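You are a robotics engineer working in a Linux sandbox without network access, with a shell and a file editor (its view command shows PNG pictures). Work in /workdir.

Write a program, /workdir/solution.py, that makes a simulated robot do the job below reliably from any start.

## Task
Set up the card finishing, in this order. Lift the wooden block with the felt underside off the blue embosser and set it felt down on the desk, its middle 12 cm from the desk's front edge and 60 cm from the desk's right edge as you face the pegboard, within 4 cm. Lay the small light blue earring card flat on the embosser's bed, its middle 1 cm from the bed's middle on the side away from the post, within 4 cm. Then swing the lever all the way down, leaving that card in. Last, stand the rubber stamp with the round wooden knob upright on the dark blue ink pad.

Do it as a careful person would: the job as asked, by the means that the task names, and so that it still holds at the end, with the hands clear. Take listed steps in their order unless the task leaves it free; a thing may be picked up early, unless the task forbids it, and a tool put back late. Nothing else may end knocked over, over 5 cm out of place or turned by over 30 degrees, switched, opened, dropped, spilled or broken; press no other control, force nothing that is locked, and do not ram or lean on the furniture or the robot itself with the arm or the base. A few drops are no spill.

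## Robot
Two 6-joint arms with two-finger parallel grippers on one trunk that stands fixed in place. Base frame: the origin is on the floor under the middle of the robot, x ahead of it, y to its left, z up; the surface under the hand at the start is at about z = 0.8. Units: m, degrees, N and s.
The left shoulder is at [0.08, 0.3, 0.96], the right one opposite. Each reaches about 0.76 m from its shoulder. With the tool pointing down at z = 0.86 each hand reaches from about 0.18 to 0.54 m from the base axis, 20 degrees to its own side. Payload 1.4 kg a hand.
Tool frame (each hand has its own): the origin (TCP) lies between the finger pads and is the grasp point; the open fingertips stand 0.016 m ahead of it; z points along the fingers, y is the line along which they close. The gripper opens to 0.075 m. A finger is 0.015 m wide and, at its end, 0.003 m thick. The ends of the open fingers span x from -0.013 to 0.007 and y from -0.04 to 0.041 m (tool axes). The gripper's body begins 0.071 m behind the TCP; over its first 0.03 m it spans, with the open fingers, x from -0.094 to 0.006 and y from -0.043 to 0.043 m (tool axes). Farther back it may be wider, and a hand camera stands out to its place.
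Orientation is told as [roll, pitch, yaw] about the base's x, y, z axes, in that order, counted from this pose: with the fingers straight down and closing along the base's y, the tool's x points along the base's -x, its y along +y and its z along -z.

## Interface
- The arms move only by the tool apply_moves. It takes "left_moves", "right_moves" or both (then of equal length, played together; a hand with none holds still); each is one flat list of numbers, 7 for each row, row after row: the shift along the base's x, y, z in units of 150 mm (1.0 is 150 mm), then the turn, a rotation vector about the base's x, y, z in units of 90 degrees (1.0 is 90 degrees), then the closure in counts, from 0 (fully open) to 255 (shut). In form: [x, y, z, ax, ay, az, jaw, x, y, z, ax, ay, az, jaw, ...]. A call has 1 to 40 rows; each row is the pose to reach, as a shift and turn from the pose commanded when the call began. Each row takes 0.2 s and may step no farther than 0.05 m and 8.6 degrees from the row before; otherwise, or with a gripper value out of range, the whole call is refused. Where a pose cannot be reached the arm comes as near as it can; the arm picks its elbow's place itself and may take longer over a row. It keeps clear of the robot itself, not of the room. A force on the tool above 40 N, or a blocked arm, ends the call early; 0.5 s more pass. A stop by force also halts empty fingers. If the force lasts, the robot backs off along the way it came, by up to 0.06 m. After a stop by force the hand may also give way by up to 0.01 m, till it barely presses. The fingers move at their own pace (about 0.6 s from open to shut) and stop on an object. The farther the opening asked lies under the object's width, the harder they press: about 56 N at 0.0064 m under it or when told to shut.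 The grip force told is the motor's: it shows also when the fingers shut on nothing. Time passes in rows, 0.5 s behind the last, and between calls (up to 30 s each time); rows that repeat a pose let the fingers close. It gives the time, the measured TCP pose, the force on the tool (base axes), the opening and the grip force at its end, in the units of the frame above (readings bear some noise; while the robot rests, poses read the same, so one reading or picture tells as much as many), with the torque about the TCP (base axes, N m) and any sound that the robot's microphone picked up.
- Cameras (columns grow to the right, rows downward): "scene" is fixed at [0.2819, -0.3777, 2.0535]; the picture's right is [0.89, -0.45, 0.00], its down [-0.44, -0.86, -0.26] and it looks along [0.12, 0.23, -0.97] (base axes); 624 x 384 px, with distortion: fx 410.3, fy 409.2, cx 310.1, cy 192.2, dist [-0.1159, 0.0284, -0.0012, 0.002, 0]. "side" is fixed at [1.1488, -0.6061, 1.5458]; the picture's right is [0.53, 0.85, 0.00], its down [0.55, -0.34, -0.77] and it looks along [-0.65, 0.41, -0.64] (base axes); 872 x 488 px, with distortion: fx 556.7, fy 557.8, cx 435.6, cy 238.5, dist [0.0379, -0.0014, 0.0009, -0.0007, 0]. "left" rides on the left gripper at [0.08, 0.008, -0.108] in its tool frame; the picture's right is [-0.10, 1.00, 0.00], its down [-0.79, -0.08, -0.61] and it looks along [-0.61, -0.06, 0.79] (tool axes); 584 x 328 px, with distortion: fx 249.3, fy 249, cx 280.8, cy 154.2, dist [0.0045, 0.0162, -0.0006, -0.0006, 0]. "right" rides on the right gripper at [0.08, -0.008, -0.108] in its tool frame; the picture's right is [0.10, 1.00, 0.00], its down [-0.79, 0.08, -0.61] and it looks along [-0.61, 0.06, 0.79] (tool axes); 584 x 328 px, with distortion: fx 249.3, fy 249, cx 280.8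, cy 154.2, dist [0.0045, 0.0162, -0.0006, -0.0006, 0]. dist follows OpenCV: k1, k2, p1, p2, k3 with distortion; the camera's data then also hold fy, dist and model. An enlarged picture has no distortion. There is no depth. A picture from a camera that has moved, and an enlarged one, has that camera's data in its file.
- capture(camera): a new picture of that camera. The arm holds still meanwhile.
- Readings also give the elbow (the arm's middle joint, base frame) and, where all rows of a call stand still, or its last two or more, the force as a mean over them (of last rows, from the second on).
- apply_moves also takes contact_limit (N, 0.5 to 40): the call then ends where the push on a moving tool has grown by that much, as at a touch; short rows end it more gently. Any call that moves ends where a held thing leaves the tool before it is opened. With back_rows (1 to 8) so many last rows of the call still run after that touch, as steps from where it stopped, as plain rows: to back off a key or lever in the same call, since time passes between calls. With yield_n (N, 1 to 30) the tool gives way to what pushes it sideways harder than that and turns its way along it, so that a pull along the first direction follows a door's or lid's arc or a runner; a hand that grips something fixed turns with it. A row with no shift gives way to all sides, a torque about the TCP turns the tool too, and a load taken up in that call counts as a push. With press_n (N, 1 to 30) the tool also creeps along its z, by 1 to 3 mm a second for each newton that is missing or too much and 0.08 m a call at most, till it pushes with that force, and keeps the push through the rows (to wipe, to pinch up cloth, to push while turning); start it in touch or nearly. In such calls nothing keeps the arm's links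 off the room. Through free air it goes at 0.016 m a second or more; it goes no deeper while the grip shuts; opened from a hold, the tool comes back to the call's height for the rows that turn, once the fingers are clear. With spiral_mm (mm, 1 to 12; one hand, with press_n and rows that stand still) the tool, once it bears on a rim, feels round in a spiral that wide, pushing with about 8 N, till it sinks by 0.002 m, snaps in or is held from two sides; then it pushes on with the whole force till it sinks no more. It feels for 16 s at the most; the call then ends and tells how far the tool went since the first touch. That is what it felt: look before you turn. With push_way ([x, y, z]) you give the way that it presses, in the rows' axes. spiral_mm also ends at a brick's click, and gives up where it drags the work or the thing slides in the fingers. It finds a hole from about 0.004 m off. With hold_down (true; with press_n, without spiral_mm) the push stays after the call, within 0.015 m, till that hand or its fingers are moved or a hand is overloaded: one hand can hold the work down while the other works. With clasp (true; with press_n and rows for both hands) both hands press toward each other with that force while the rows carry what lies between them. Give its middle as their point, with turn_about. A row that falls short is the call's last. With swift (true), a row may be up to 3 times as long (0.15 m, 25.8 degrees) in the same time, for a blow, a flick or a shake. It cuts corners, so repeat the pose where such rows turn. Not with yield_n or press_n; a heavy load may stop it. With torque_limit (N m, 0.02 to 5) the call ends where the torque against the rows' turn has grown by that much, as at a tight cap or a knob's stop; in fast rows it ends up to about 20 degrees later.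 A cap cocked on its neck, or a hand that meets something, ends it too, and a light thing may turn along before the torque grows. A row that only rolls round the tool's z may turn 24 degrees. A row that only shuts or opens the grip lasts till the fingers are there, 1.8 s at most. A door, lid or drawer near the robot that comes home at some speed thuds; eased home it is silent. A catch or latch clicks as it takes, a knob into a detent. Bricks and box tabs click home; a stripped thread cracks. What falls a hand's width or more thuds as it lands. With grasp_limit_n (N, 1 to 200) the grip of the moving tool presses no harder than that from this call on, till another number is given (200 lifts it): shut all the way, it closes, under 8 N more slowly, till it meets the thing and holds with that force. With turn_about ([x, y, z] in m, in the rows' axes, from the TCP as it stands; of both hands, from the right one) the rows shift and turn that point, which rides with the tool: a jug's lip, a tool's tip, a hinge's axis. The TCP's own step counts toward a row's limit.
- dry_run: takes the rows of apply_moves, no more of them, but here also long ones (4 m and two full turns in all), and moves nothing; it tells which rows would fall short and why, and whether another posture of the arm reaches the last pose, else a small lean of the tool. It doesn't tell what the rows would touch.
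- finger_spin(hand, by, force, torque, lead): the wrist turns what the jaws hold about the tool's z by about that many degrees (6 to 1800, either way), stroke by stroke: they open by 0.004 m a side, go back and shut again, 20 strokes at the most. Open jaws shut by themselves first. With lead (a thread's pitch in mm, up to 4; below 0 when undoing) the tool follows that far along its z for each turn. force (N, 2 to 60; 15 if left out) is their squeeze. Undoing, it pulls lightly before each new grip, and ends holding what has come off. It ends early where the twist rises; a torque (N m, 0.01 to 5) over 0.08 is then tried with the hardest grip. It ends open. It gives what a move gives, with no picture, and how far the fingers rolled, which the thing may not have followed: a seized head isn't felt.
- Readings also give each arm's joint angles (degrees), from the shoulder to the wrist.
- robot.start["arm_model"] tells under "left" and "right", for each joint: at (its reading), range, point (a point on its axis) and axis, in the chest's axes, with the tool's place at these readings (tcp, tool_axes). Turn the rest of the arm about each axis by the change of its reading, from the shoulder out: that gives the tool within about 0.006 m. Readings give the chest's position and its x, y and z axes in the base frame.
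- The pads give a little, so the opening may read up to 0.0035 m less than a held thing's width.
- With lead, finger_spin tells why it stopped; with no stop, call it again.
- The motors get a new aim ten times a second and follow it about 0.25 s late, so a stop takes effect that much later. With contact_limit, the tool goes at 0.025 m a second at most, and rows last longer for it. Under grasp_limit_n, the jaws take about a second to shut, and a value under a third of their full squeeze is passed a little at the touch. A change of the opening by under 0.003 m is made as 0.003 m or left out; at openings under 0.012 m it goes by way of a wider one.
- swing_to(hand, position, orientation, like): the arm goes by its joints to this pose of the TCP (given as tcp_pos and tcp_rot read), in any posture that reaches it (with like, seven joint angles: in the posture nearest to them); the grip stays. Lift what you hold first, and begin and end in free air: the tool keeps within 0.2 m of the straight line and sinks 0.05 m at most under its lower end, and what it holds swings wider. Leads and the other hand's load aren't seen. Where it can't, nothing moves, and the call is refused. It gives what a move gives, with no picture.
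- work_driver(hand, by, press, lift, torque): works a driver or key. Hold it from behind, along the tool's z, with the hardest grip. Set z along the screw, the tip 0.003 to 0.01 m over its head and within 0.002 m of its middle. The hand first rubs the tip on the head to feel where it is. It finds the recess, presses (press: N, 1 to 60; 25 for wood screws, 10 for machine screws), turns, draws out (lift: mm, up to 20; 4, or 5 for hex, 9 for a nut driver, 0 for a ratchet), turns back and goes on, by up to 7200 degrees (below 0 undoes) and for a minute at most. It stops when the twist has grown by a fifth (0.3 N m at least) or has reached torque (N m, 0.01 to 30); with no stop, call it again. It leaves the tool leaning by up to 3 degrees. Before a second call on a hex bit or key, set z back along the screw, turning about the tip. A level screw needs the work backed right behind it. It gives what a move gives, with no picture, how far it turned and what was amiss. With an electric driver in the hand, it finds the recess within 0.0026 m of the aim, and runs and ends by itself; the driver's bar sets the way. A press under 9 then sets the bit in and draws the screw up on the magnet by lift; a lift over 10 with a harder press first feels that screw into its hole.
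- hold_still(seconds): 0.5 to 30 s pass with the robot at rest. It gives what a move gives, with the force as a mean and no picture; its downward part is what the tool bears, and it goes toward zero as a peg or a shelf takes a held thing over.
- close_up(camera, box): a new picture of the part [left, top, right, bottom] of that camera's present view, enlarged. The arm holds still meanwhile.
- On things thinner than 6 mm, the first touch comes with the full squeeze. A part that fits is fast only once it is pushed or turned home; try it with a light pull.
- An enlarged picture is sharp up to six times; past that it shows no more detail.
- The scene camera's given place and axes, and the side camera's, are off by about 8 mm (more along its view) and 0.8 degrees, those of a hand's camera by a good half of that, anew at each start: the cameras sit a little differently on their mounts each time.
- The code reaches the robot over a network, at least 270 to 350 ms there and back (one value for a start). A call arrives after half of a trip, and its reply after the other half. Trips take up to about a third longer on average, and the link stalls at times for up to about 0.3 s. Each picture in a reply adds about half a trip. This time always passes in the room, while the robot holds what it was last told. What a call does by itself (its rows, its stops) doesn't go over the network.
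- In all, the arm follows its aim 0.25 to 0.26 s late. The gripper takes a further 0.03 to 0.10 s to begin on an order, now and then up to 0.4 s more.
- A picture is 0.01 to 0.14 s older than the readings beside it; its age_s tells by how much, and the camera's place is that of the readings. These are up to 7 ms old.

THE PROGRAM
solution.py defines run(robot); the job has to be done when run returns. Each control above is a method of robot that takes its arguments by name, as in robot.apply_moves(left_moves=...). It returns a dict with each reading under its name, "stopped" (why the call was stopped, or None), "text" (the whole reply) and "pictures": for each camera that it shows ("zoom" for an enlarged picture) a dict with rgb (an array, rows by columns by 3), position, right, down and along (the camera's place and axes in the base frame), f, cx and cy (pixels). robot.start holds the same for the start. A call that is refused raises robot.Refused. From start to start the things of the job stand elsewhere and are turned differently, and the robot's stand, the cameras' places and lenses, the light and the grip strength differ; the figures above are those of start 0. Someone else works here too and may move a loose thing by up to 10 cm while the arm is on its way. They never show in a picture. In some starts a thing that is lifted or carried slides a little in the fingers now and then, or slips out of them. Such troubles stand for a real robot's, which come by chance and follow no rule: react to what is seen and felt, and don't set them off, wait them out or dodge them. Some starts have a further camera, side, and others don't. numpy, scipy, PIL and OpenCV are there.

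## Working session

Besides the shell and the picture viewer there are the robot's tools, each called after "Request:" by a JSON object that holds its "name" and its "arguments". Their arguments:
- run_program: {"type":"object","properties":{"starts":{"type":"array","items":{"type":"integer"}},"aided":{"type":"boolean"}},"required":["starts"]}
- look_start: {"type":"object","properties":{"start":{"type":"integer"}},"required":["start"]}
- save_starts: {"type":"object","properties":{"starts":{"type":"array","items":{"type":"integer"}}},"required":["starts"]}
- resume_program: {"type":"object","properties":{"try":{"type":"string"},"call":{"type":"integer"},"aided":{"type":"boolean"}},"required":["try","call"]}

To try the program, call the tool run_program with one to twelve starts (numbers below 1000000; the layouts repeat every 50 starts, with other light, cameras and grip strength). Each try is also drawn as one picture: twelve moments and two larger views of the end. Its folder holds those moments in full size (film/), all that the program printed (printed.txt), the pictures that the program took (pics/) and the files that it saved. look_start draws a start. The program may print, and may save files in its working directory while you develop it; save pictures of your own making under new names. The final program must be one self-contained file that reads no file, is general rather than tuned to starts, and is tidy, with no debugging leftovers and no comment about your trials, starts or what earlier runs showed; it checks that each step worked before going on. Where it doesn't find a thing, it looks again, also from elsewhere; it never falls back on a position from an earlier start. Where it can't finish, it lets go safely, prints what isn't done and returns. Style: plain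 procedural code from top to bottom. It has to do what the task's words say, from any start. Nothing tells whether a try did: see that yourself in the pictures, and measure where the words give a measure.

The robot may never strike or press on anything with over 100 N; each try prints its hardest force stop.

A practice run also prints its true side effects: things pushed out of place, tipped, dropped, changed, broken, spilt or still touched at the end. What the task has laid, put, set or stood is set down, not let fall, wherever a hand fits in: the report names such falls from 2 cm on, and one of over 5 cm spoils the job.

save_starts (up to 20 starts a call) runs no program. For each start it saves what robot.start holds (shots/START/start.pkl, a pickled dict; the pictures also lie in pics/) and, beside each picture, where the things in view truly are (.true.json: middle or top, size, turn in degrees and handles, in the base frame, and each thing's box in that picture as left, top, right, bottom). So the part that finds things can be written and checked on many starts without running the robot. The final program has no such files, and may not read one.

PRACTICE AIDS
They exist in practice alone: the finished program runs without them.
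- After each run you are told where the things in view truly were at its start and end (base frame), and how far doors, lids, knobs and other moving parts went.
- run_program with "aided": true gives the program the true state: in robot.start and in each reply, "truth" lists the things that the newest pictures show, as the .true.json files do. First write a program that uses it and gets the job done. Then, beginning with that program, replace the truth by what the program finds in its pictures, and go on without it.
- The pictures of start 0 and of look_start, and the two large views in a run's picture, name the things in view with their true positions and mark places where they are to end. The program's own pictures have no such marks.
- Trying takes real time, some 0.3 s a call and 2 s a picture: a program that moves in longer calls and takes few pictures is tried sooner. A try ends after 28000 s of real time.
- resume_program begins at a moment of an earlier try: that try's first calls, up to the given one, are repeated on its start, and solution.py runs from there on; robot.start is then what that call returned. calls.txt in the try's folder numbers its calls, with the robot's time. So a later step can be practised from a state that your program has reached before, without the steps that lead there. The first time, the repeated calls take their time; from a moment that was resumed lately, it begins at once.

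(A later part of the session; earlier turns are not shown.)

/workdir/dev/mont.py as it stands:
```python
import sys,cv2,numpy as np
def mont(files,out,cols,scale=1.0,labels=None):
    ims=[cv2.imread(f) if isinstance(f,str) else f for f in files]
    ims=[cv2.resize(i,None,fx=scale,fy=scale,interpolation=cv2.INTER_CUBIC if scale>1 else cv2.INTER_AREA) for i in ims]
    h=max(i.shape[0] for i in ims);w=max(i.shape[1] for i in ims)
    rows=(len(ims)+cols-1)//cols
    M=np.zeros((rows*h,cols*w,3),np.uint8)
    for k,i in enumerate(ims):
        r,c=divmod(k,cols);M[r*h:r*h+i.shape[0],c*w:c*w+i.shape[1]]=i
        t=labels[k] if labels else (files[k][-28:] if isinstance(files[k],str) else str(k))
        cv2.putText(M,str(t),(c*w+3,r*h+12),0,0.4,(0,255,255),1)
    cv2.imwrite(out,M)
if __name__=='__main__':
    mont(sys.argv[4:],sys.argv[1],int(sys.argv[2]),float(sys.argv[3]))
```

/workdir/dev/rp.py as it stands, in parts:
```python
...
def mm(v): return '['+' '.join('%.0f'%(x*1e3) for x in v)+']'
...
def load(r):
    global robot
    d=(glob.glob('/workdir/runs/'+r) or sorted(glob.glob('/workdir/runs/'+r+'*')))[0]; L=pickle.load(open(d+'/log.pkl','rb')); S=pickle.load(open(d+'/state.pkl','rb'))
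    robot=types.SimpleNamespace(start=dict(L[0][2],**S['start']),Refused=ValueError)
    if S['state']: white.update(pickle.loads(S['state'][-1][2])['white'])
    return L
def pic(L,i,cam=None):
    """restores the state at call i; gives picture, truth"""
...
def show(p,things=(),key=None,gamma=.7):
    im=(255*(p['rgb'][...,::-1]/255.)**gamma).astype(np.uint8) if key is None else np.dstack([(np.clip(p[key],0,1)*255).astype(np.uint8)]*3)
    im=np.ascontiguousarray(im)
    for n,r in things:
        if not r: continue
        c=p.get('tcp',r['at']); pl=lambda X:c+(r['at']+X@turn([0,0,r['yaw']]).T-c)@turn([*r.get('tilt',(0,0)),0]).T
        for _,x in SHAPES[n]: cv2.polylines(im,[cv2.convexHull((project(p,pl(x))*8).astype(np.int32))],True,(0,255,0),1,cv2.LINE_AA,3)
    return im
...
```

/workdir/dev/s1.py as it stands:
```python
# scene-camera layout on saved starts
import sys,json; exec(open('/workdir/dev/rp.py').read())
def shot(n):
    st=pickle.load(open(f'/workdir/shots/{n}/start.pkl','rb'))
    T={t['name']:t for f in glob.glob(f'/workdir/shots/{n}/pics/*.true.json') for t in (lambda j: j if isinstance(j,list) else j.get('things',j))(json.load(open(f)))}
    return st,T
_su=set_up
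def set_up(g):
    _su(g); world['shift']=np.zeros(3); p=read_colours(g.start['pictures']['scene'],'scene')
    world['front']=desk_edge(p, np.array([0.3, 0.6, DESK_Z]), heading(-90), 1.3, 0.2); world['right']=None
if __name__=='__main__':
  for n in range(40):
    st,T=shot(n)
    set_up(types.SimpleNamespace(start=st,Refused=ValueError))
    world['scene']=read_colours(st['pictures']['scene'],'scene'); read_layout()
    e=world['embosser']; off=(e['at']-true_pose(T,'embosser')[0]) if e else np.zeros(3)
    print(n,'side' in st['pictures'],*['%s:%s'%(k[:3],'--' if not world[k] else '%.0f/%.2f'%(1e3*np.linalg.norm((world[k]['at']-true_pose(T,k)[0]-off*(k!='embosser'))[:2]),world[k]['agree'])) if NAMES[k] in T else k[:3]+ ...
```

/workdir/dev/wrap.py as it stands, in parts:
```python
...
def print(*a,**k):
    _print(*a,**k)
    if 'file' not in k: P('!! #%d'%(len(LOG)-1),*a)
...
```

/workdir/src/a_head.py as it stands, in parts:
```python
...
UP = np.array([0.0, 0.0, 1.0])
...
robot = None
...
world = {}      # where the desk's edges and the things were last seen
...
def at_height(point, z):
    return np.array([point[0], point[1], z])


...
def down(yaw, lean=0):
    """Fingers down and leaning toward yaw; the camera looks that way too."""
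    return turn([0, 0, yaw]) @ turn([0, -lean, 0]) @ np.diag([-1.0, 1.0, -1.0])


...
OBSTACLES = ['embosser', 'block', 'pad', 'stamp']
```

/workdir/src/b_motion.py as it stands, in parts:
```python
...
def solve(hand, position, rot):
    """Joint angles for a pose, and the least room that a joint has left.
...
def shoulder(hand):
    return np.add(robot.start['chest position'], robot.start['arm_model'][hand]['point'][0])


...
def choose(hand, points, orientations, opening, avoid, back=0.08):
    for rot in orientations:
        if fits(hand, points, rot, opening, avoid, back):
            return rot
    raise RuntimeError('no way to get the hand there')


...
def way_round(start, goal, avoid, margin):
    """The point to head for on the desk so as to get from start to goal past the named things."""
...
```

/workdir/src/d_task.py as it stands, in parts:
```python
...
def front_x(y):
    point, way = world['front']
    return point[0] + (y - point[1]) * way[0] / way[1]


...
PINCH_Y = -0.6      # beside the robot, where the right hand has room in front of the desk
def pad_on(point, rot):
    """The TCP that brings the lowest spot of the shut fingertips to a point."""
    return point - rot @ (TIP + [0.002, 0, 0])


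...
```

```bash
cd /workdir; sed -n 1,420p src/d_task.py
```

```text
# ---------------------------------------------------------------- finding things

def capture(camera):
    return read_colours(call('capture', camera=camera)['pictures'][camera], camera)


def front_x(y):
    point, way = world['front']
    return point[0] + (y - point[1]) * way[0] / way[1]


def read_layout():
    """Finds the things in the fixed camera's last picture."""
    picture = dict(world['scene'], position=world['scene']['position'] + world['shift'])
    middle = np.array([front_x(0) + 0.19, 0, DESK_Z])
    world['embosser'] = locate(picture, 'embosser', middle, (0.16, 0.4))
    world['block'] = world['embosser'] and locate(picture, 'block', placed(world['embosser'], BED_Z * UP), 0.08)
    if not world['block'] or box_distance(world['block']['at'], ['embosser']) > 0.005:
        world['block'] = locate(picture, 'block', middle - [0, 0.25, 0], (0.17, 0.22))
    world['pad'] = locate(unhidden(picture, 'pad'), 'pad', middle, (0.19, 0.55))
    world['stamp'] = locate(unhidden(picture, 'stamp'), 'stamp', middle + [0, 0.2, 0], (0.17, 0.3))
    world['card'] = locate(unhidden(picture, 'card'), 'card', middle - [0.02, 0.25, 0], (0.18, 0.45))


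def seek(name):
    """Looks for a thing with the hands' cameras if the fixed one has missed it; gives it or None."""
    for hand, y in (('right', -0.12), ('left', 0.2), ('right', -0.45)):
        if not world[name]:
            travel(hand, np.array([front_x(y), y, DESK_Z + 0.22]), down(0, 3))
            middle = np.array([front_x(y) + 0.16, y, DESK_Z])
            world[name] = locate(unhidden(capture(hand), name), name, middle, (0.16, 0.22))
            park(hand)
    return world[name]


def overview():
    """A picture of the fixed camera with the arms out of the way."""
    for hand in ('left', 'right'):
        park(hand)
    world['scene'] = capture('scene')
    return world['scene']


def survey(*needed):
    """Looks over the desk and makes sure of the needed things."""
    overview()
    read_layout()
    for name in needed:
        seek(name)
        known(name)


def known(name):
    if not world.get(name):
        raise RuntimeError(f'no sight of the {name}' + (' edge' if name in ('front', 'right') else ''))
    return world[name]


def look(hand, name, reach=0.12, height_doubt=0.008):
    """Finds a thing with the hand's camera, near where it was last seen."""
    picture = capture(hand)
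    near = known(name)['at']
    world[name] = locate(unhidden(picture, name), name, near, reach, height_doubt)
    if name == 'embosser' and not (world[name] and world[name]['agree'] > 0.68):
        world[name] = locate_tilted(picture, name, near) or world[name]
    return known(name), picture


def look_at_embosser():
    post = known('embosser')['at'] + [-0.07, -0.08, 0.1]
    rot = choose('right', [post], [down(50, lean) for lean in (15, 25, 35)], OPEN, OBSTACLES, 0.05)
    travel('right', post - 0.05 * rot[:, 2], rot)
    grip('right', OPEN)
    return look('right', 'embosser')


def close_in(hand, name, grasp_pose, back=0.08):
    """Looks at a thing from behind its grasp pose till the hand stands in line with it; gives that pose."""
    position, rot = grasp_pose(known(name))
    travel(hand, position - back * rot[:, 2], rot)
    for distance in (0.6 * back, None, None, None):
        position, rot = grasp_pose(look(hand, name)[0])
        here, turned = pose(hand)
        aside = np.linalg.norm(np.cross(position - here, rot[:, 2]))
        if distance is None and aside < 0.012 and np.linalg.norm(turn_vector(rot @ turned.T)) < 8:
            return position, rot
        if aside > 0.025:
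            rise(hand, here[2] + 0.03)
            travel(hand, position - back * rot[:, 2], rot)
        else:
            move(hand, position - 0.6 * back * rot[:, 2], rot)
    raise RuntimeError(f'the {name} does not hold still')


def look_round():
    """Finds the desk's edges, and lines the fixed camera up with the right hand's."""
    hand, world['shift'] = 'right', np.zeros(3)
    picture = overview()
    world['front'] = desk_edge(picture, np.array([0.3, 0.6, DESK_Z]), heading(-90), 1.3, 0.2)
    way = known('front')[1]
    inward = np.cross(UP, way)
    right = desk_edge(picture, np.array([front_x(-0.85) + 0.02, -0.85, DESK_Z]), inward, 0.35, 0.3)
    survey('embosser')
    seen = world['embosser']['at']
    shift = (look_at_embosser()[0]['at'] - seen) * [1, 1, 0]
    if np.linalg.norm(shift) > 0.06:
        raise RuntimeError('the embosser has been moved')
    world['shift'], world['front'] = shift, (world['front'][0] + shift, way)
    world['right'] = right and (right[0] + shift, right[1])
    read_layout()

    # From before the desk, the fixed camera takes the lower rim of the top for its edge.
    y = world['embosser']['at'][1] - 0.3
    travel(hand, np.array([front_x(y) + 0.08, y, DESK_Z + 0.06]), down(-90))
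    edge = desk_edge(capture(hand), np.array([front_x(y + 0.06), y + 0.06, DESK_Z]), way, 0.16, 0.05)
    if edge and (edge[0] - world['front'][0]) @ inward > 0.008:
        world['front'] = edge[0], way
    for y in (-0.6, -0.68):
        if not world['right']:
            travel(hand, np.array([front_x(y) + 0.03, y, DESK_Z + 0.2]), down(-50, 10))
            world['right'] = desk_edge(capture(hand), np.array([front_x(y) + 0.02, -0.88, DESK_Z]), inward, 0.3, 0.2)
    known('right')


def take(hand, name, position, rot, width):
    """Grasps a thing and notes where it can be put back."""
    move(hand, position, rot, step=0.01, within=0.004)
    grip(hand, 0, force=30)
    if not holds(hand, width):
        raise RuntimeError(f'the fingers missed the {name}')
    origin[hand] = pose(hand)


def release(hand, opening):
    origin.pop(hand, None)
    grip(hand, opening)


# ---------------------------------------------------------------- the block

def block_goal():
    """12 cm from the desk's front edge and 60 cm from its right edge."""
    point, way = world['front']
    return point + way * (way @ (world['right'][0] - point) - 0.6) + 0.12 * np.cross(UP, way)


def block_grasp(block):
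    yaw = half_turn(block['yaw'] - 60) + 60
    level = DESK_Z + BED_Z * (box_distance(at_height(block['at'], DESK_Z + 0.005), ['embosser']) < 0.005)
    for flip, lean in itertools.product((0, -180), (45, 50, 55, 30, 15, 0)):
        rot = down(yaw + flip, lean)
        offset = 0.027 * UP + 0.007 * rot[:, 0] * [1, 1, 0]
        if fits('right', [at_height(block['at'], level) + offset], rot, 0.065, ['embosser', 'stamp']):
            return block['at'] + offset, rot
    raise RuntimeError('no way to get the hand to the block')


def carry_block(goal):
    hand = 'right'
    grip(hand, 0.065)
    position, rot = close_in(hand, 'block', block_grasp)
    take(hand, 'block', position, rot, 0.039)
    offset = pose(hand)[0] - world['block']['at']
    twist = next((twist for twist in (0, 30, -30, 60, -60, 90, -90)
                  if solve(hand, goal + offset, turn([0, 0, twist]) @ rot)[1] > 5), 0)
    target, target_rot = goal + turn([0, 0, twist]) @ offset, turn([0, 0, twist]) @ rot
    lifted = at_height(pose(hand)[0], target[2] + 0.036)
    move(hand, lifted, rot, step=0.008, within=0.005)
    via = way_round(lifted, target, ['pad', 'stamp'], 0.055)
    move(hand, at_height(via, lifted[2]), target_rot, step=0.02)
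    move(hand, target + 0.024 * UP, target_rot, step=0.015, within=0.005)
    set_down(hand, target, target_rot)
    release(hand, 0.065)


def move_block():
    survey('embosser', 'block')
    if apart(world['block']['at'], block_goal()) < 0.025:
        return
    if world['card'] and apart(world['card']['at'], block_goal()) < 0.075:
        slide_card_near_edge()
        survey('embosser', 'block')
    carry_block(block_goal())
    survey('block')
    if apart(world['block']['at'], block_goal()) > 0.025:
        raise RuntimeError('the block is not at its place')


# ---------------------------------------------------------------- the card

PINCH_Y = -0.6      # beside the robot, where the right hand has room in front of the desk


def pad_on(point, rot):
    """The TCP that brings the lowest spot of the shut fingertips to a point."""
    return point - rot @ (TIP + [0.002, 0, 0])


def drag(hand, point, shift, rot, within):
    """Presses the shut fingertips lightly on a point of the card and draws it along."""
    press = dict(hold=0, press_n=3, push_way=[0, 0, -1])
    move(hand, pad_on(point, rot) + 0.008 * UP, rot, step=0.012, within=0.004)
    start_aim = aim[hand][0]
    try:
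        play(hand, [aim[hand]] * 8, **press)
        start = fingertip(hand)
        if abs(start[2] - point[2]) > 0.015:
            raise RuntimeError('the fingertips did not land on the card')
        for gain in (1, 0.7, 0.7, 0.7, 0.7, 0.7, 0.7):
            left = (start + shift - fingertip(hand)) * [1, 1, 0]
            if np.linalg.norm(left) < within:
                break
            play(hand, line(hand, aim[hand][0] + gain * left, aim[hand][1], 0.015), **press)
        slack = start_aim + (fingertip(hand) - start) * [1, 1, 0]
        play(hand, line(hand, slack + 0.006 * UP, aim[hand][1], 0.015), hold=0)
    finally:
        play(hand, line(hand, aim[hand][0] + 0.07 * UP, aim[hand][1], 0.02), hold=0)
        reset_aim(hand)


def fingertip(hand):
    position, rot = pose(hand)
    return position + rot @ TIP


def slide_card_near_edge():
    """The card is too thin to be picked off the desk, so it is first slid to the front edge."""
    hand = 'right'
    grip(hand, 0)
    for _ in range(14):
        card = known('card')['at']
        goal = np.array([front_x(PINCH_Y) + 0.05, PINCH_Y, card[2]])
        yaws = (0, -30, 30, 60, 90) if card[1] > -0.4 else (-45, 0)
        ahead = card + np.clip(way_round(card, goal, OBSTACLES, 0.055) - card, -0.2, 0.2)
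        rot = choose(hand, [card + 0.016 * UP, ahead + 0.016 * UP],
                     [down(yaw, lean) for yaw in yaws for lean in range(0, 60, 8)], 0, ['embosser', 'stamp'])
        travel(hand, pad_on(card, rot) - 0.06 * rot[:, 2], rot)
        seen = look(hand, 'card')[0]['at']
        if abs(seen[1] - goal[1]) < 0.025 and seen[0] < goal[0] + 0.025:
            return
        if apart(seen, card) < 0.03:
            shift = ahead - at_height(seen, ahead[2])
            drag(hand, seen - 0.006 * shift / np.linalg.norm(shift), shift, rot, 0.012)
            world['card']['at'] = seen + shift
    raise RuntimeError('the card does not follow the fingers')


def slide_card_over_edge():
    """Slides the card till a part of it juts out; gives how far inside the edge its middle lies."""
    hand, rot = 'right', down(-90)
    grip(hand, 0)
    for _ in range(6):
        near = known('card')['at']
        travel(hand, np.array([front_x(near[1]) + 0.08, near[1] + 0.02, DESK_Z + 0.08]), rot)
        card, picture = look(hand, 'card')
        if abs(card['at'][1] - PINCH_Y) > 0.045:
            raise RuntimeError('the card has been moved')
        behind = np.array([front_x(card['at'][1]), card['at'][1] + 0.09, card['at'][2]])
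        edge = desk_edge(without(levelled(picture, card['tilt']), 'card'), behind, heading(-90), 0.22, 0.04)
        if edge is None:
            raise RuntimeError("the desk's edge is not in sight")
        inward = np.cross(UP, edge[1])
        inside = (card['at'] - edge[0]) @ inward
        extent = ((placed(card, SHAPES['card'][0][1]) - card['at']) @ inward).max()
        wanted = np.clip(extent - 0.019, 0.006, 0.011)
        if inside < wanted + 0.0035:
            return inside
        shift = -inward * (inside - wanted if inside < 0.06 else inside - 0.035)
        drag(hand, card['at'] + 0.009 * inward, shift, rot, 0.002)
        card['at'] = card['at'] + shift
    raise RuntimeError('the card does not come over the edge')


def pinch_card(inside):
    """Takes the jutting part by its faces; gives the card's corners in the tool frame."""
    hand = 'right'
    yaw = np.interp(front_x(PINCH_Y), (0.24, 0.34), (0, 10))      # keeps the wrist within its range
    rot = sideways(yaw, 12)
    grip(hand, 0.036)
    travel(hand, known('card')['at'] + [-0.04, 0, 0.11], rot)
    for height in (0.075, None):
        card, picture = look(hand, 'card', 0.07, 0.02)
        corners = placed(card, SHAPES['card'][0][1])
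        jut = np.maximum(card['at'][0] - inside - corners[:, 0], 0) + 1e-6
        target = np.array([card['at'][0] - inside - 0.017, np.average(corners[:, 1], weights=jut), card['at'][2] + 0.006])
        if height:
            rot = turn([*np.clip(card['tilt'], -7, 7), 0]) @ rot
            move(hand, target + [-0.015, 0, height], rot)
    move(hand, target + [-0.04, 0, 0.045], rot)
    move(hand, target - 0.035 * heading(yaw), rot, step=0.012, within=0.004)
    move(hand, target, rot, step=0.006, within=0.003)
    grip(hand, 0, force=20)
    for _ in range(3):
        if now[hand + '_finger_gap'] > 0.004:                     # a fingertip has caught on the desk
            move(hand, pose(hand)[0] - 0.002 * heading(yaw), rot, step=0.002)
    origin[hand] = target + [0.075, 0, 0.012], sideways(yaw, 40)
    held = (corners - at_height(pose(hand)[0], card['at'][2])) @ sideways(yaw, 0)
    move(hand, target + [0.005, 0, 0.018], rot, step=0.006)
    move(hand, target + [0.06, 0, 0.035], sideways(yaw, 25), step=0.012)
    return held


def put_card_on_bed(held):
    hand, dip = 'right', 30
    length = held[:, 2].max()
    spot = placed(world['embosser'], CARD_SPOT)
    carry_z = DESK_Z + 0.028 + length * np.sin(np.radians(45))
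    block = known('block')['at']
    move(hand, np.array([front_x(PINCH_Y) + 0.14, PINCH_Y + 0.04, carry_z]), sideways(-5, 45), step=0.02)
    move(hand, np.array([block[0] + 0.07, block[1] - 0.05, carry_z]), sideways(15, 45), step=0.025)
    yaw = world['embosser']['yaw'] + 42
    move(hand, at_height(spot + [-0.035, -0.09, 0], carry_z + 0.005), sideways(yaw, 38), step=0.02)
    embosser, _ = look(hand, 'embosser')
    level = turn([*embosser['tilt'], 0])
    flat = held.mean(axis=0) @ sideways(yaw, 0).T
    far_end = placed(embosser, CARD_SPOT) - flat + length * heading(yaw)
    rot = sideways(yaw, dip)
    target = far_end - length * rot[:, 2]
    move(hand, target - 0.03 * heading(yaw) + 0.012 * UP, level @ rot, step=0.012)
    move(hand, target + 0.008 * UP, level @ rot, step=0.008, within=0.004)
    move(hand, target - 0.002 * UP, level @ rot, step=0.004)
    release(hand, 0.022)
    tip = fingertip(hand)
    steep = level @ sideways(yaw, 55)
    move(hand, tip - 0.028 * heading(yaw) + 0.003 * UP - steep @ TIP, steep, step=0.004)
    world['card'] = dict(at=placed(embosser, CARD_SPOT), yaw=0)
    rise(hand, DESK_Z + 0.11)


def card_on_bed():
    """Whether the card is on the bed; if it lies well off its spot there, it is first slid to it."""
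    hand = 'right'
    for _ in range(4):
        embosser, picture = look_at_embosser()
        card = card_on_plate(picture, embosser)
        if card is None:
            return False
        world['card'], shift = card, (placed(embosser, CARD_SPOT) - card['at']) * [1, 1, 0]
        if np.linalg.norm(shift) < 0.024:
            return True
        shift *= 1 - 0.008 / np.linalg.norm(shift)
        point = card['at'] - [0.006, 0.006, 0]
        rot = choose(hand, [at_height(p, DESK_Z + BED_Z + 0.016) for p in (point, point + shift)],
                     [down(yaw, lean) for lean in range(15, 65, 8) for yaw in (60, 90, 30, 0)], 0, OBSTACLES)
        grip(hand, 0)
        travel(hand, pad_on(point, rot) - 0.06 * rot[:, 2], rot)
        drag(hand, point, shift, rot, 0.005)
    raise RuntimeError('the card does not come to its spot on the bed')


def lay_card():
    survey('embosser', 'block')
    if (world.get('card lifted') or not world['card']) and card_on_bed():
        return
    if not seek('card'):
        carry_block(block_goal() + [0.1, -0.06, 0])      # it may be standing on the card
        survey('card')
    slide_card_near_edge()
    move_block()                                         # in case it has been shifted
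    seek('card')
    inside = slide_card_over_edge()
    world['card lifted'] = True
    put_card_on_bed(pinch_card(inside))
    if not card_on_bed():
        raise RuntimeError('the card is not on the bed')


# ---------------------------------------------------------------- the lever

INWARD = 0.002       # the aim lies on the post's side of the ridge, where a miss doesn't slide off the lever
ASTRIDE = 0.008      # the opening with which the fingertips sit astride the handle's ridge
DOWN = 40.5          # the least angle that the readings give for the lever at its stop
SAG = 0.00022        # by how many metres a newton the readings overrate a push downward


def over_handle(hand, tip, yaw, angle):
    """The orientation for pushing on the lever at this angle: the fingers close along it.

    The hand leans as little as it can across the handle's ridge; while the
    load is still light, it gains reach by leaning along the ridge instead.
    """
    side = np.sign(shoulder(hand)[1])
    cant = np.interp(angle, (0, 30), (18, -3))
    roll = min(90, side * (bearing(hand, tip + [0, 0.047 * side, 0]) - yaw) + 108 + 0.35 * cant)
    for lean in range(0, 45):
        rot = turn([0, 0, yaw]) @ turn([0, -lean, 0]) @ turn([-side * cant, 0, 0]) @ down(side * roll)
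        angles, room = solve(hand, tip + 0.008 * UP - rot @ TIP, rot)
        if room > 0 and angles[3] > 30:
            return rot
    raise RuntimeError('the lever is out of reach')


def pushing(hand, tip, rot, force):
    """The pose to command, so far beyond the real one that the soft joints push with this force."""
    angles = solve(hand, tip - rot @ TIP, rot)[0]
    _, _, axes, points = chain(hand, angles)
    return chain(hand, angles + np.degrees(np.cross(axes, tip - points) @ force / STIFFNESS))[:2]


def reach_handle(hand, inward):
    """Brings the fingertips down astride the handle's ridge, by so much nearer to the post."""
    ridge = placed(world['embosser'], RIDGE)
    rot = over_handle(hand, ridge + 0.04 * UP, world['embosser']['yaw'], 0)
    travel(hand, ridge + 0.04 * UP - rot @ TIP, rot)
    for height in (0.02, 0.012, -0.005):
        embosser, _ = look(hand, 'embosser', 0.12 if height > 0.015 else 0.02)
        ridge = placed(embosser, RIDGE + [inward, 0, 0])
        rot = over_handle(hand, ridge + max(height, 0.012) * UP, embosser['yaw'], 0)
        move(hand, ridge + height * UP - rot @ TIP, rot, step=0.008, within=0.002 if height > 0 else None)


def stroke(hand, arm, *legs):
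    """Pushes on the lever at the end of an arm from its pivot, through legs from one force and angle to another.

    Gives the angle reached, and how far the fingertips have slid outward along the arm.
    """
    yaw = world['embosser']['yaw']
    pivot, axis = placed(world['embosser'], PIVOT), heading(yaw - 90)
    path = []
    for force, angle in np.vstack([np.linspace(*leg) for leg in legs]):
```

```bash
cd /workdir; sed -n 421,900p src/d_task.py; cat dev/wrap.py
```

```text
        tip = pivot + turn(angle * axis) @ arm
        way = turn(np.interp(angle, (0, 30), (-4, 1)) * axis) @ -UP
        path.append(pushing(hand, tip, over_handle(hand, tip, yaw, angle), force * way))
    play(hand, line(hand, *path[0], 0.012) + path[1:], hold=1)
    offset = fingertip(hand) + SAG * force * UP - pivot
    offset -= (offset - arm) @ axis * axis
    return (np.degrees(np.arctan2(np.cross(arm, offset) @ axis, arm @ offset)),
            np.linalg.norm(offset) - np.linalg.norm(arm))


def seat_fingers(hand):
    """Wedges the fingertips lightly on the ridge; gives the arm from the lever's pivot to them."""
    inward = INWARD
    for _ in range(5):
        reach_handle(hand, inward)
        embosser = world['embosser']
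        pivot, ridge = placed(embosser, PIVOT), placed(embosser, RIDGE)
        angle, _ = stroke(hand, fingertip(hand) - pivot, [(2, 0), (8, 0), 7])
        arm, wedged = fingertip(hand) + SAG * 8 * UP - pivot, now[hand + '_gripper_force'] > 0.8
        beyond = (fingertip(hand) - ridge) @ heading(embosser['yaw'])
        with contextlib.suppress(RuntimeError):      # ease off, or the robot takes the handle for a held thing
            stroke(hand, arm, [(4, 0), (-1, 0), 3])
        if wedged and angle < 8:
            return arm
        inward += -0.003 if beyond > 0 else 0.003
        leave_lever(hand)
    raise RuntimeError('the fingertips find no seat on the handle')


def press_lever(hand, arm):
    """Swings the lever in one stroke, pushes harder till it gives no more, and lets it come back."""
    angle, slid = stroke(hand, arm, [(1, 0), (15, 0), 7], [(16, 0), (26, 45), 27], [(26, 45), (26, 45), 2])
    before, force = 0, 26
    while np.linalg.norm(now[hand + '_contact_force']) < 29:      # from a harder push the robot backs off by itself
        if angle > 56 or slid < -0.022 or now[hand + '_contact_force'][2] < 10:
            raise RuntimeError('the fingertips slid off the handle')
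        if angle < before + 0.7 and angle > DOWN or force > 35:
            stroke(hand, arm, [(force, 45), (21, 45), 6], [(21, 44), (12, 0), 24], [(10, 0), (-3, 0), 6])
            break
        try:
            before, (angle, slid) = angle, stroke(hand, arm, [(force, 45), (force + 2.5, 45), 3])
        except RuntimeError as stop:
            if 'blocked' in str(stop):                            # the arm has given all it has
                break
            raise
        force += 2.5
    if angle < DOWN:
        raise RuntimeError('the lever does not go all the way down')


def leave_lever(hand):
    reset_aim(hand)
    rise(hand, placed(world['embosser'], RIDGE)[2] + 0.05)


def swing_lever():
    """Two fingertips astride the handle's ridge push nearly straight down, so the embosser can't slide."""
    survey('embosser')
    hand = 'left' if world['embosser']['at'][1] > 0.025 else 'right'
    grip(hand, ASTRIDE)
    arm = seat_fingers(hand)
    try:
        press_lever(hand, arm)
    finally:
        leave_lever(hand)


# ---------------------------------------------------------------- the stamp

KNOB_Z, PAD_Z = 0.061, 0.015


def stamp_grasp(stamp):
    """A pose to take the knob in, from which the hand can also line the stamp up with the pad."""
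    knob, over_pad = stamp['at'] + KNOB_Z * UP, at_height(known('pad')['at'], DESK_Z + PAD_Z + KNOB_Z)
    twist = half_turn(world['pad']['yaw'] - stamp['yaw'])
    middle = (bearing('left', knob) + bearing('left', over_pad) - twist) / 2
    for lean, change in itertools.product(range(10, 55, 8), (0, 20, -20, 40, -40)):
        rot = down(middle + change, lean)
        if (fits('left', [knob], rot, 0.055, ['embosser'])
                and fits('left', [over_pad], turn([0, 0, twist]) @ rot, 0.055, ['embosser'])):
            return knob, rot
    raise RuntimeError('no way to carry the stamp to the pad')


def see_stamp_and_pad(hand, stamp):
    """Finds both in one picture, the stamp near where it should be; either may come out as None."""
    picture = capture(hand)
    world['stamp'] = stamp
    return (locate(unhidden(picture, 'stamp'), 'stamp', stamp['at'], 0.03),
            locate(unhidden(picture, 'pad'), 'pad', world['pad']['at'], 0.12))


def stamp_on_pad(hand):
    stamp, pad = see_stamp_and_pad(hand, world['stamp'])
    return stamp and pad and all(np.abs((stamp['at'] - pad['at']) @ turn([0, 0, pad['yaw']]))[:2] < (0.018, 0.014))


def carry_stamp(hand):
    """Brings the held stamp over the pad, upright and in line with it; gives the pose that stands it there."""
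    (here, rot), stamp, pad = pose(hand), world['stamp'], world['pad']
    foot, yaw = rot.T @ (stamp['at'] - here), stamp['yaw']
    height = here[2] + 0.013 + PAD_Z * (apart(stamp['at'], pad['at']) > 0.03)
    move(hand, at_height(here, height), rot, step=0.008)
    for _ in range(5):
        twist = half_turn(pad['yaw'] - yaw)
        via = way_round(pose(hand)[0], at_height(pad['at'], height), ['embosser'], 0.04)
        if apart(via, pad['at']) > 0.05:
            move(hand, via, turn([0, 0, twist / 2]) @ rot, step=0.02)
        rot, yaw = turn([0, 0, twist]) @ rot, yaw + twist
        move(hand, at_height(pad['at'] - rot @ foot, height), rot, step=0.02, within=0.004)
        here = pose(hand)[0]
        stamp, pad = see_stamp_and_pad(hand, dict(at=here + rot @ foot, yaw=yaw))
        world['pad'] = pad
        known('pad')
        lean = np.zeros(3)
        if stamp:
            lean[:2] = pad['tilt'] - stamp['tilt']
            rot = turn(lean * (np.linalg.norm(lean) > 6)) @ rot
            foot, yaw = rot.T @ (stamp['at'] - here), stamp['yaw']
        if apart(here + rot @ foot, pad['at']) < 0.012 and np.linalg.norm(lean) < 10:
            return pad['at'] + PAD_Z * UP - rot @ foot, rot
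    raise RuntimeError('the stamp does not line up with the pad')


def stand_stamp():
    hand = 'left'
    survey('embosser', 'pad', 'stamp')
    grip(hand, 0.055)
    position, rot = close_in(hand, 'stamp', stamp_grasp)
    if apart(world['stamp']['at'], world['pad']['at']) < 0.04 and stamp_on_pad(hand):
        return
    take(hand, 'stamp', position, rot, 0.029)
    target, rot = carry_stamp(hand)
    move(hand, at_height(target, pose(hand)[0][2]), rot, step=0.008, within=0.003)
    set_down(hand, target, rot)
    release(hand, 0.055)
    move(hand, pose(hand)[0] - 0.05 * rot[:, 2], rot, step=0.012)
    world['stamp'] = dict(at=world['pad']['at'] + PAD_Z * UP, yaw=world['pad']['yaw'])
    if not stamp_on_pad(hand):
        raise RuntimeError('the stamp does not stand on the pad')


# ---------------------------------------------------------------- the job

def let_go():
    """After trouble: puts back what a hand still holds, and takes the hands up."""
    for hand in ('left', 'right'):
        try:
            reset_aim(hand)
            if hand in origin:
                position, rot = origin[hand]
                move(hand, at_height(position, max(position[2], pose(hand)[0][2])), rot, step=0.02)
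                set_down(hand, position, rot)
        except (RuntimeError, robot.Refused) as trouble:
            print(f'While letting go: {trouble}')
        try:
            if now[hand + '_finger_gap'] > 0.012 or hand in origin:
                release(hand, min(now[hand + '_finger_gap'] + 0.025, OPEN))
            rise(hand, DESK_Z + 0.13)
        except (RuntimeError, robot.Refused) as trouble:
            print(f'While letting go: {trouble}')


def succeeds(step, attempts):
    for _ in range(attempts):
        try:
            step()
            return True
        except (RuntimeError, robot.Refused) as trouble:
            print(f'{step.__name__}: {trouble}')
            let_go()
    return False


def set_up(given):
    global robot
    robot = given
    for state in (now, aim, jaw, origin, white, mount, world):
        state.clear()
    now.update(robot.start)
    for hand in ('left', 'right'):
        aim[hand], jaw[hand] = pose(hand), OPEN
    for camera, picture in robot.start['pictures'].items():
        white[camera] = desk_colour(picture['rgb'])
        read_colours(picture, camera)


def run(given):
    set_up(given)
    steps = [(look_round, 'find the things'), (move_block, 'set the block on the desk'),
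             (lay_card, 'lay the card on the bed'), (swing_lever, 'swing the lever down'),
             (stand_stamp, 'stand the stamp on the ink pad'), (move_block, 'make sure of the block')]
    while steps and succeeds(steps[0][0], 7):
        steps.pop(0)
    succeeds(survey, 2)
    print('Not done: ' + ', '.join(words for _, words in steps) if steps else 'All done.')


# ================= dev wrapper
import functools, pickle, time, traceback, os
np.set_printoptions(precision=4, suppress=True, linewidth=220)
LOG=[]; TR={}; _f=open('log.txt','w'); STATE=[]
def P(*a): print(*a,file=_f,flush=True)
NAMES={'card':'earring card','block':'felt wiping block','pad':'ink pad','stamp':'rubber stamp','embosser':'card embosser'}
def mm(v): return '['+' '.join('%.0f'%(x*1e3) for x in v)+']'
def tru(n):
    t=TR.get(NAMES[n]); return '' if not t else '%s%s y%.0f t%s'%(n,mm(t['centre']),t['yaw'],t.get('tilt'))
_call=call
def call(control,**k):
    o=_call(control,**k); TR.update({t['name']:t for t in o.get('truth') or []})
    LOG.append((control,k,o))
    if o.get('stopped'): P('#%d STOPPED'%(len(LOG)-1),o['stopped'])
    if 'pictures' in o and o['pictures']: k['tag']=CUR[0]; k['mount']=dict(mount); k['world']={a:b for a,b in world.items() if a!='scene'}
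    return o
CUR=['']
def _wrap(name,after,before=None):
    f=globals()[name]
    @functools.wraps(f)
    def g(*a,**k):
        if before: before(*a,**k)
        r=f(*a,**k)
        if after: after(r,*a,**k)
        return r
    globals()[name]=g
def _mv(r,hand,position,rot,*a,**k):
    p,R=pose(hand); P(' #%d move'%(len(LOG)-1),mm(position),'err',mm(p-position),'%.0f'%np.linalg.norm(turn_vector(R@rot.T)),'*' if k.get('within') else '', tru(HELD[0]) if HELD[0] and now[hand+'_gripper_force']>4 else '')
HELD=['']
def _loc(r,picture,name,near,*a,**k):
    t=TR.get(NAMES[name]); e=''
    if t and r: e='err '+mm(r['at']-np.r_[t['centre'][:2],t['foot_top_z'][0]])+' yaw %.0f'%half_turn(r['yaw']-t['yaw']-(90 if name in('card','embosser') else 0))
    if picture['camera']!='scene' or not r or r['agree']<.7 or (t and apart(r['at'],t['centre'])>.035): P(' #%d %s sees %s'%(len(LOG)-1,picture['camera'],name),'NONE' if not r else '%s y%.0f tilt %.0f %.0f a%.2f v%.2f %s'%(mm(r['at']),r['yaw'],*r['tilt'],r['agree'],r['visible'],e))
    LOG[-1][1].setdefault('found',[]).append((name,r,np.array(near)))
def _step(n):
    def b(*a,**k):
        CUR[0]=n; P('== %s #%d t=%.0f'%(n,len(LOG)-1,now['clock']),*[x for x in a if np.isscalar(x)]); HELD[0]={'move_block':'block','pinch_card':'card','put_card_on_bed':'card','stand_stamp':'stamp'}.get(n,'')
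        STATE.append((n,len(LOG)-1,pickle.dumps(dict(clock=now['clock'],aim=aim,jaw=jaw,origin=origin,white=white,mount=mount,world={a:b for a,b in world.items() if a!='scene'},args=a))))
    return b
_wrap('move',_mv); _wrap('locate',_loc)
_wrap('grip',lambda r,h,o,*a,**k:P(' #%d grip %.3f ->'%(len(LOG)-1,o),now[h+'_finger_gap'],now[h+'_gripper_force'],tru(HELD[0]) if HELD[0] else ''))
_wrap('drag',lambda r,h,p,s,*a:P(' #%d drag'%(len(LOG)-1),mm(p),mm(s),tru('card')))
_wrap('travel',lambda r,h,p,R:P(' #%d travel'%(len(LOG)-1),h,mm(p),'err',mm(pose(h)[0]-p),'q',np.round(joints(h)).astype(int)))
def levlog(h):
    t=TR.get('embosser lever',{}); return '| #%d true %s %s F %s dq %s g %.1f %.0f'%(len(LOG)-1,t.get('now'),mm(t.get('pivot',[0,0])[:2]),np.round(now[h+'_contact_force']).astype(int),np.round(solve(h,*aim[h])[0]-joints(h)).astype(int)[[3,4,5]],now[h+'_finger_gap']*1e3,now[h+'_gripper_force'])
_wrap('stroke',lambda r,h,*a:P('   push',mm(fingertip(h)),'ang %.1f slid %.1f'%(r[0],r[1]*1e3),levlog(h)))
_wrap('press_lever',lambda r,*a:P('   REACHED',r))
_wrap('card_on_plate',lambda r,p,e:P(' #%d card on plate'%(len(LOG)-1),r and (mm(r['at']-placed(e,CARD_SPOT)),r['yaw'],round(float(r['score']),2)),tru('card'),tru('embosser')))
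_print=print
def print(*a,**k):
    _print(*a,**k)
    if 'file' not in k: P('!! #%d'%(len(LOG)-1),*a)
for n in [n for n in ('look_round','lay_card','card_on_bed','move_block','slide_card_near_edge','slide_card_over_edge','pinch_card','put_card_on_bed','swing_lever','stand_stamp','let_go','nudge_card','raise_stamp') if n in globals()]: _wrap(n,None,_step(n))
_run=run
def run(given):
    LOG.append(('start',{},given.start)); TR.update({t['name']:t for t in given.start.get('truth') or []})
    try:
        if 'RESUME' in globals():
            src,n,steps=RESUME; global robot; import glob
            Ds=[pickle.load(open(f,'rb')) for f in glob.glob('/workdir/runs/%s*/state.pkl'%src)]
            C=[(D,pickle.loads(x[2])) for D in Ds for x in D['state'] if x[0]==n]
            D,s=min(C,key=lambda c:abs(c[1].get('clock',0)-given.start['clock']) if 'clock' in c[1] else np.abs(np.subtract(c[1]['world']['embosser']['at'][:2],(TR.get('card embosser') or TR.get('embosser lever'))['centre'][:2])).sum())
            robot=given; now.update(given.start)
            for k in('arm_model','chest position','chest axes'): given.start[k]=D['start'][k]
            for k in('aim','jaw','origin','white','mount','world'): globals()[k].update(s.get(k,{}))
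            ARGS=s['args']; exec(steps,globals(),{'ARGS':ARGS})
        elif 'ONLY' in globals():
            set_up(given); exec(ONLY,globals())
        else: _run(given)
    except Exception: P(traceback.format_exc()[-600:]); print('FAILED')
    finally:
        P('END t=%.0f'%now['clock'],*[tru(n) for n in NAMES])
        pickle.dump(dict(state=STATE,start={k:given.start[k] for k in('arm_model','chest position','chest axes')}),open('state.pkl','wb'))
        for c,k,o in LOG:
            for p in (o.get('pictures') or {}).values(): p['rgb']=cv2.imencode('.png',p['rgb'])[1]
        pickle.dump(LOG,open('log.pkl','wb'))
```

```bash
cd /workdir; ls runs | tail -20; d=$(ls -d runs/035*35* | head -1); echo $d; ls $d; sed -n 1,90p $d/log.txt | cut -c1-200
```

```text
033_start11
033_start16
033_start3
033_start4
033_start6
033_start7
033_start9
034_start1
034_start11
034_start25
035_start0
035_start25
035_start26
035_start29
035_start32
035_start35
035_start6
035_start8
036_start25
036_start32
runs/035_start35
calls.txt
film
film.png
log.pkl
log.txt
pics
printed.txt
solution.py
state.pkl
== look_round #0 t=0
 #3 travel left [112 595 1000] err [-2 -0 -3] q [-80   7   0  92  71  90   0]
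 #6 travel right [112 -595 1000] err [1 -2 -2] q [-80   7   0  92  71  90   0]
 #10 travel right [479 -46 945] err [-0 -2 2] q [ 30  37   0  64  56  82 -18]
 #11 grip 0.075 -> 0.075 0.1 
 #12 right sees embosser [554 57 803] y5 tilt 1 -2 a0.86 v1.00 err [-11 7 3] yaw 5
 #14 travel right [403 -243 860] err [-1 1 -3] q [  2  22   0 108  51  90  92]
== move_block #15 t=40
 #19 travel right [112 -595 1000] err [3 0 -5] q [-80   8   0  92  71  90   1]
 #21 grip 0.065 -> 0.065 0.1 block[545 5 829] y-90 t0
 #24 travel right [531 -50 896] err [0 -2 3] q [ 19  50   0  57  54  49 -63]
 #25 right sees block [543 11 815] y-87 tilt 2 -3 a0.97 v1.00 err [-2 6 3] yaw 3
 #26 move [545 -28 876] err [1 -1 0] 0  
 #27 right sees block [544 10 814] y-84 tilt 5 -1 a0.73 v1.00 err [-1 5 2] yaw 6
 #29 move [544 6 841] err [-2 0 -3] 1 * 
 #30 grip 0.000 -> 0.0395 28.3 block[542 6 831] y-87 t5
 #31 move [544 7 866] err [0 -2 -2] 0 * block[542 5 852] y-88 t5
 #32 move [459 -200 866] err [-0 0 -1] 1  block[455 -195 856] y-87 t5
 #33 move [459 -200 854] err [-2 -1 -3] 1 * block[454 -196 843] y-87 t5
 #34 move [459 -200 820] err [-0 1 5] 1  block[455 -196 819] y-87 t5
 #35 move [459 -200 810] err [0 2 15] 1  block[456 -195 818] y-88 t4
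 #37 grip 0.065 -> 0.0655 0.0 block[456 -195 817] y-88 t0
 #42 travel right [112 -595 1000] err [3 1 -2] q [-80   7   0  92  71  89   0]
 #43 scene sees block [501 174 812] y45 tilt -0 0 a0.98 v1.00 err [45 369 12] yaw -47
== lay_card #43 t=111
 #44 scene sees block [501 174 812] y45 tilt -0 -0 a0.98 v1.00 err [45 369 12] yaw -47
== slide_card_near_edge #44 t=111
 #45 grip 0.000 -> 0.0 40.8 
 #47 travel right [564 -105 870] err [1 -2 6] q [22 54  0 51 53 98 20]
 #48 right sees card [605 -104 801] y20 tilt -0 -1 a0.95 v1.00 err [-0 6 1] yaw 4
!! #48 lay_card: a pose is out of reach
== let_go #48 t=124
 #50 grip 0.075 -> 0.075 0.0 
== lay_card #52 t=130
 #54 travel right [112 -595 1000] err [1 -2 -2] q [-80   7   0  92  71  90   0]
 #55 scene sees block [501 173 812] y45 tilt -0 -0 a1.00 v1.00 err [45 368 12] yaw -47
== slide_card_near_edge #55 t=140
 #56 grip 0.000 -> 0.0 40.4 
 #58 travel right [564 -105 870] err [-2 -2 3] q [22 53  0 52 52 99 20]
 #59 right sees card [605 -104 801] y20 tilt -0 -1 a0.98 v0.89 err [0 6 1] yaw 4
!! #59 lay_card: a pose is out of reach
== let_go #59 t=152
 #61 grip 0.075 -> 0.075 0.0 
== lay_card #64 t=159
 #67 travel right [112 -595 1000] err [-1 -2 -2] q [-80   7   0  92  71  90   0]
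 #68 scene sees block [500 173 812] y46 tilt -0 -0 a0.95 v1.00 err [44 368 12] yaw -46
== slide_card_near_edge #68 t=170
 #69 grip 0.000 -> 0.0 40.9 
 #71 travel right [564 -105 870] err [0 -1 4] q [22 53  0 52 52 99 20]
 #72 right sees card [605 -104 802] y20 tilt 0 -1 a0.92 v0.98 err [0 6 2] yaw 4
!! #72 lay_card: a pose is out of reach
== let_go #72 t=182
 #74 grip 0.075 -> 0.075 0.0 
== lay_card #76 t=188
 #78 travel right [112 -595 1000] err [1 -2 -2] q [-80   7   0  92  71  90   0]
 #79 scene sees block [500 173 812] y45 tilt -0 -0 a0.94 v1.00 err [44 368 12] yaw -47
== slide_card_near_edge #79 t=198
 #80 grip 0.000 -> 0.0 41.5 
 #82 travel right [564 -105 870] err [1 -0 5] q [22 54  0 50 53 99 20]
 #83 right sees card [605 -104 802] y20 tilt 0 -1 a0.94 v1.00 err [0 6 2] yaw 4
!! #83 lay_card: a pose is out of reach
== let_go #83 t=209
 #85 grip 0.075 -> 0.075 0.0 
== lay_card #87 t=216
 #89 travel right [112 -595 1000] err [1 -2 -2] q [-80   7   0  92  71  90   0]
 #90 scene sees block [500 173 812] y46 tilt -0 -0 a0.92 v1.00 err [44 368 12] yaw -46
== slide_card_near_edge #90 t=225
 #91 grip 0.000 -> 0.0 41.2 
 #93 travel right [563 -105 870] err [-1 -1 4] q [22 54  0 51 53 98 20]
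 #94 right sees card [605 -104 802] y20 tilt 0 -1 a0.97 v0.91 err [0 6 2] yaw 4
!! #94 lay_card: a pose is out of reach
== let_go #94 t=237
 #96 grip 0.075 -> 0.075 0.0 
== lay_card #98 t=243
 #100 travel right [112 -595 1000] err [1 -2 -1] q [-80   7   0  92  71  90   0]
 #101 scene sees block [500 173 812] y46 tilt -0 -0 a1.00 v1.00 err [44 368 12] yaw -46
== slide_card_near_edge #101 t=252
 #102 grip 0.000 -> 0.0 41.2 
 #104 travel right [563 -105 870] err [0 -3 5] q [22 54  0 51 53 99 20]
 #105 right sees card [605 -104 801] y20 tilt -0 -1 a0.93 v0.95 err [0 6 1] yaw 4
!! #105 lay_card: a pose is out of reach
== let_go #105 t=264
 #107 grip 0.075 -> 0.075 0.1 
== lay_card #109 t=270
 #111 travel right [112 -595 1000] err [1 -1 -1] q [-80   7   0  92  71  90   0]
 #112 scene sees block [501 173 812] y45 tilt -0 0 a0.95 v1.00 err [45 368 12] yaw -47
== slide_card_near_edge #112 t=279
 #113 grip 0.000 -> 0.0 41.1 
 #115 travel right [564 -105 870] err [1 -1 5] q [22 54  0 50 54 99 20]
 #116 right sees card [605 -104 802] y20 tilt 0 -1 a0.90 v0.98 err [0 6 2] yaw 4
```

```bash
cd /workdir; cat dev/rp.py; cat dev/sum.py; cat dev/feas.py; ls dev
```

```text
# replay helpers
import sys; sys.path.insert(0,'/workdir/dev')
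for f in ('a_head','b_motion','c_vision','d_task'): exec(open(f'/workdir/src/{f}.py').read())
import pickle,time,glob,types
from mont import mont
np.set_printoptions(precision=3,suppress=True,linewidth=200)
NAMES={'card':'earring card','block':'felt wiping block','pad':'ink pad','stamp':'rubber stamp','embosser':'card embosser'}
def mm(v): return '['+' '.join('%.0f'%(x*1e3) for x in v)+']'
def true_pose(T,n):
    if n=='embosser' and NAMES[n] not in T: t=T['embosser bed']; return np.r_[t['top'][:2],.8]+[.005,0,0],0
    t=T[NAMES[n]]; return np.r_[t['centre'][:2],t['foot_top_z'][0]], t['yaw']+(90 if n in('card','embosser') else 0)
def load(r):
    global robot
    d=(glob.glob('/workdir/runs/'+r) or sorted(glob.glob('/workdir/runs/'+r+'*')))[0]; L=pickle.load(open(d+'/log.pkl','rb')); S=pickle.load(open(d+'/state.pkl','rb'))
    robot=types.SimpleNamespace(start=dict(L[0][2],**S['start']),Refused=ValueError)
    if S['state']: white.update(pickle.loads(S['state'][-1][2])['white'])
    return L
def pic(L,i,cam=None):
    """restores the state at call i; gives picture, truth"""
    T={}
    for n,k,o in L[:i+1]:
        now.update(o); T.update({t['name']:t for t in o.get('truth') or []})
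    n,k,o=L[i]; cam=cam or list(o['pictures'])[0]
    p=dict(o['pictures'][cam]); p['rgb']=cv2.imdecode(p['rgb'],1)
    mount.clear(); mount.update(k.get('mount',{})); world.clear(); world.update(k.get('world',{}))
    return read_colours(p,cam),T
def show(p,things=(),key=None,gamma=.7):
    im=(255*(p['rgb'][...,::-1]/255.)**gamma).astype(np.uint8) if key is None else np.dstack([(np.clip(p[key],0,1)*255).astype(np.uint8)]*3)
    im=np.ascontiguousarray(im)
    for n,r in things:
        if not r: continue
        c=p.get('tcp',r['at']); pl=lambda X:c+(r['at']+X@turn([0,0,r['yaw']]).T-c)@turn([*r.get('tilt',(0,0)),0]).T
        for _,x in SHAPES[n]: cv2.polylines(im,[cv2.convexHull((project(p,pl(x))*8).astype(np.int32))],True,(0,255,0),1,cv2.LINE_AA,3)
    return im
def crop(im,u,h,size=250):
    s=h/(size/2); return cv2.warpAffine(im,np.array([[s,0,u[0]-h],[0,s,u[1]-h]]),(size,size),flags=cv2.WARP_INVERSE_MAP|cv2.INTER_CUBIC)
# one block per run: troubles, and the end state against the truth
import sys,glob,re,pickle,numpy as np
for d in sorted(glob.glob('/workdir/runs/%s*'%sys.argv[1])):
    t=open(d+'/log.txt').read(); print('##',d.split('/')[-1],*[re.sub(r'; the commanded.*','',l)[:120]+' |' for l in t.split('\n') if l.startswith('!!') or 'Error' in l or 'REACHED False' in l])
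    if len(sys.argv)>2:
        for l in t.split('\n'):
            if re.search(sys.argv[2],l): print('    ',re.sub(' +',' ',l)[:150])
import sys; sys.argv=sys.argv[:1]; __name__='x'; exec(open('/workdir/dev/s1.py').read())
rng=np.random.default_rng(0)
def tr(T,n):
    a,y=true_pose(T,n); return dict(at=a,yaw=y)
def card_rot():
    card=world['card']['at']; goal=np.array([front_x(PINCH_Y)+.05,PINCH_Y,card[2]])
    yaws = (0, -30, 30, 60, 90) if card[1] > -0.4 else (-45, 0)
    ahead = card + np.clip(way_round(card, goal, OBSTACLES, 0.055) - card, -0.2, 0.2)
    return choose('right', [card + 0.016 * UP, ahead + 0.016 * UP],[down(yaw, lean) for yaw in yaws for lean in range(0, 60, 8)], 0, ['embosser', 'stamp'])
def lean(r): return int(np.degrees(np.arccos(-r[2,2])))
def tryit(f):
    try: return str(lean(f()))
    except RuntimeError: return 'FAIL'
for n in range(40):
    st,T=shot(n); set_up(types.SimpleNamespace(start=st,Refused=ValueError))
    try:
        for k in NAMES: world[k]=tr(T,k)
    except KeyError as e: print(n,'missing',e); continue
    world['embosser']['yaw']=0; world['embosser']['at']=world['embosser']['at']+[.05,0,0] if False else world['embosser']['at']
    e=T['embosser bed']['top']; world['embosser']['at']=np.array([e[0]+.005,e[1],.8])
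    post=world['embosser']['at']+[-0.07,-0.08,0.1]
    out=[n,'%.2f'%front_x(0),'look',tryit(lambda:choose('right', [post], [down(50, l) for l in (15, 25, 35)], OPEN, OBSTACLES, 0.05)),'block',tryit(lambda:block_grasp(world['block'])[1])]
    world['block']['at']=np.array([front_x(0)+.12,e[1]-.25,.8])
    out+=['card',mm(world['card']['at'][:2]),tryit(card_rot),'stamp',mm(world['stamp']['at'][:2]),mm(world['pad']['at'][:2]),tryit(lambda:stamp_grasp(world['stamp'])[1])]
    print(*out,flush=True)
blk.py
col.py
data.py
dr.py
e1.py
e2.py
e3.py
e4.py
e5.py
ed.py
feas.py
fric.py
gains.py
geo.py
ik.py
kin.py
lev.sh
lib0.py
m1.png
m2.png
m_embosser.png
m_stamp.png
mont.py
moved.py
ov.py
raw.py
res.sh
rp.py
s1.py
s2.py
s3.py
s4.py
search.py
seat.py
show.py
sum.py
summ.py
t1.py
t2.py
t3.py
t4.py
t5.py
t6.py
t7.py
tr.py
vis.py
wrap.py
x1.py
x2.py
```

```bash
cd /workdir; cat > dev/q1.py <<'E'
exec(open('/workdir/dev/rp.py').read())
L=load('035_start35'); p,T=pic(L,48)
print({k:(mm(v['at']),round(v['yaw'])) for k,v in world.items() if isinstance(v,dict)})
print({k:(t['centre'],t['yaw']) for k,t in T.items() if 'centre' in t})
hand='right'
card=world['card']['at']; goal=np.array([front_x(PINCH_Y)+.05,PINCH_Y,card[2]])
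yaws=(0,-30,30,60,90)
ahead = card + np.clip(way_round(card, goal, OBSTACLES, 0.055) - card, -0.2, 0.2)
print(card,ahead)
rot=choose('right', [card + 0.016 * UP, ahead + 0.016 * UP],[down(yaw, lean) for yaw in yaws for lean in range(0, 60, 8)], 0, ['embosser', 'stamp'])
print(rot, solve(hand,card+.016*UP,rot))
seen=np.array([.605,-.104,.801]); shift=ahead-at_height(seen,ahead[2]); pt=seen-.006*shift/np.linalg.norm(shift)
print(pt,pad_on(pt,rot), solve(hand,pad_on(pt,rot)+.008*UP,rot))
print(robot.start['arm_model']['right']['range'], shoulder(hand))
for lean in range(0,60,8):
  for yaw in (0,20,30):
    r=down(yaw,lean); a,room=solve(hand,pad_on(pt,r),r); print(lean,yaw,a.round(),room)
p,T=pic(L,43)
cv2.imwrite('dev/m1.png',cv2.resize(show(p),None,fx=2,fy=2))
E
python3 dev/q1.py
```

```text
{'embosser': ('[554 58 800]', 0), 'block': ('[441 -189 800]', -86), 'pad': ('[378 285 800]', -45), 'stamp': ('[504 176 800]', 46), 'card': ('[593 -105 800]', 15)}Traceback (most recent call last):
  File "/workdir/dev/q1.py", line 4, in <module>
    print({k:(t['centre'],t['yaw']) for k,t in T.items() if 'centre' in t})
                          ~^^^^^^^
KeyError: 'yaw'
```

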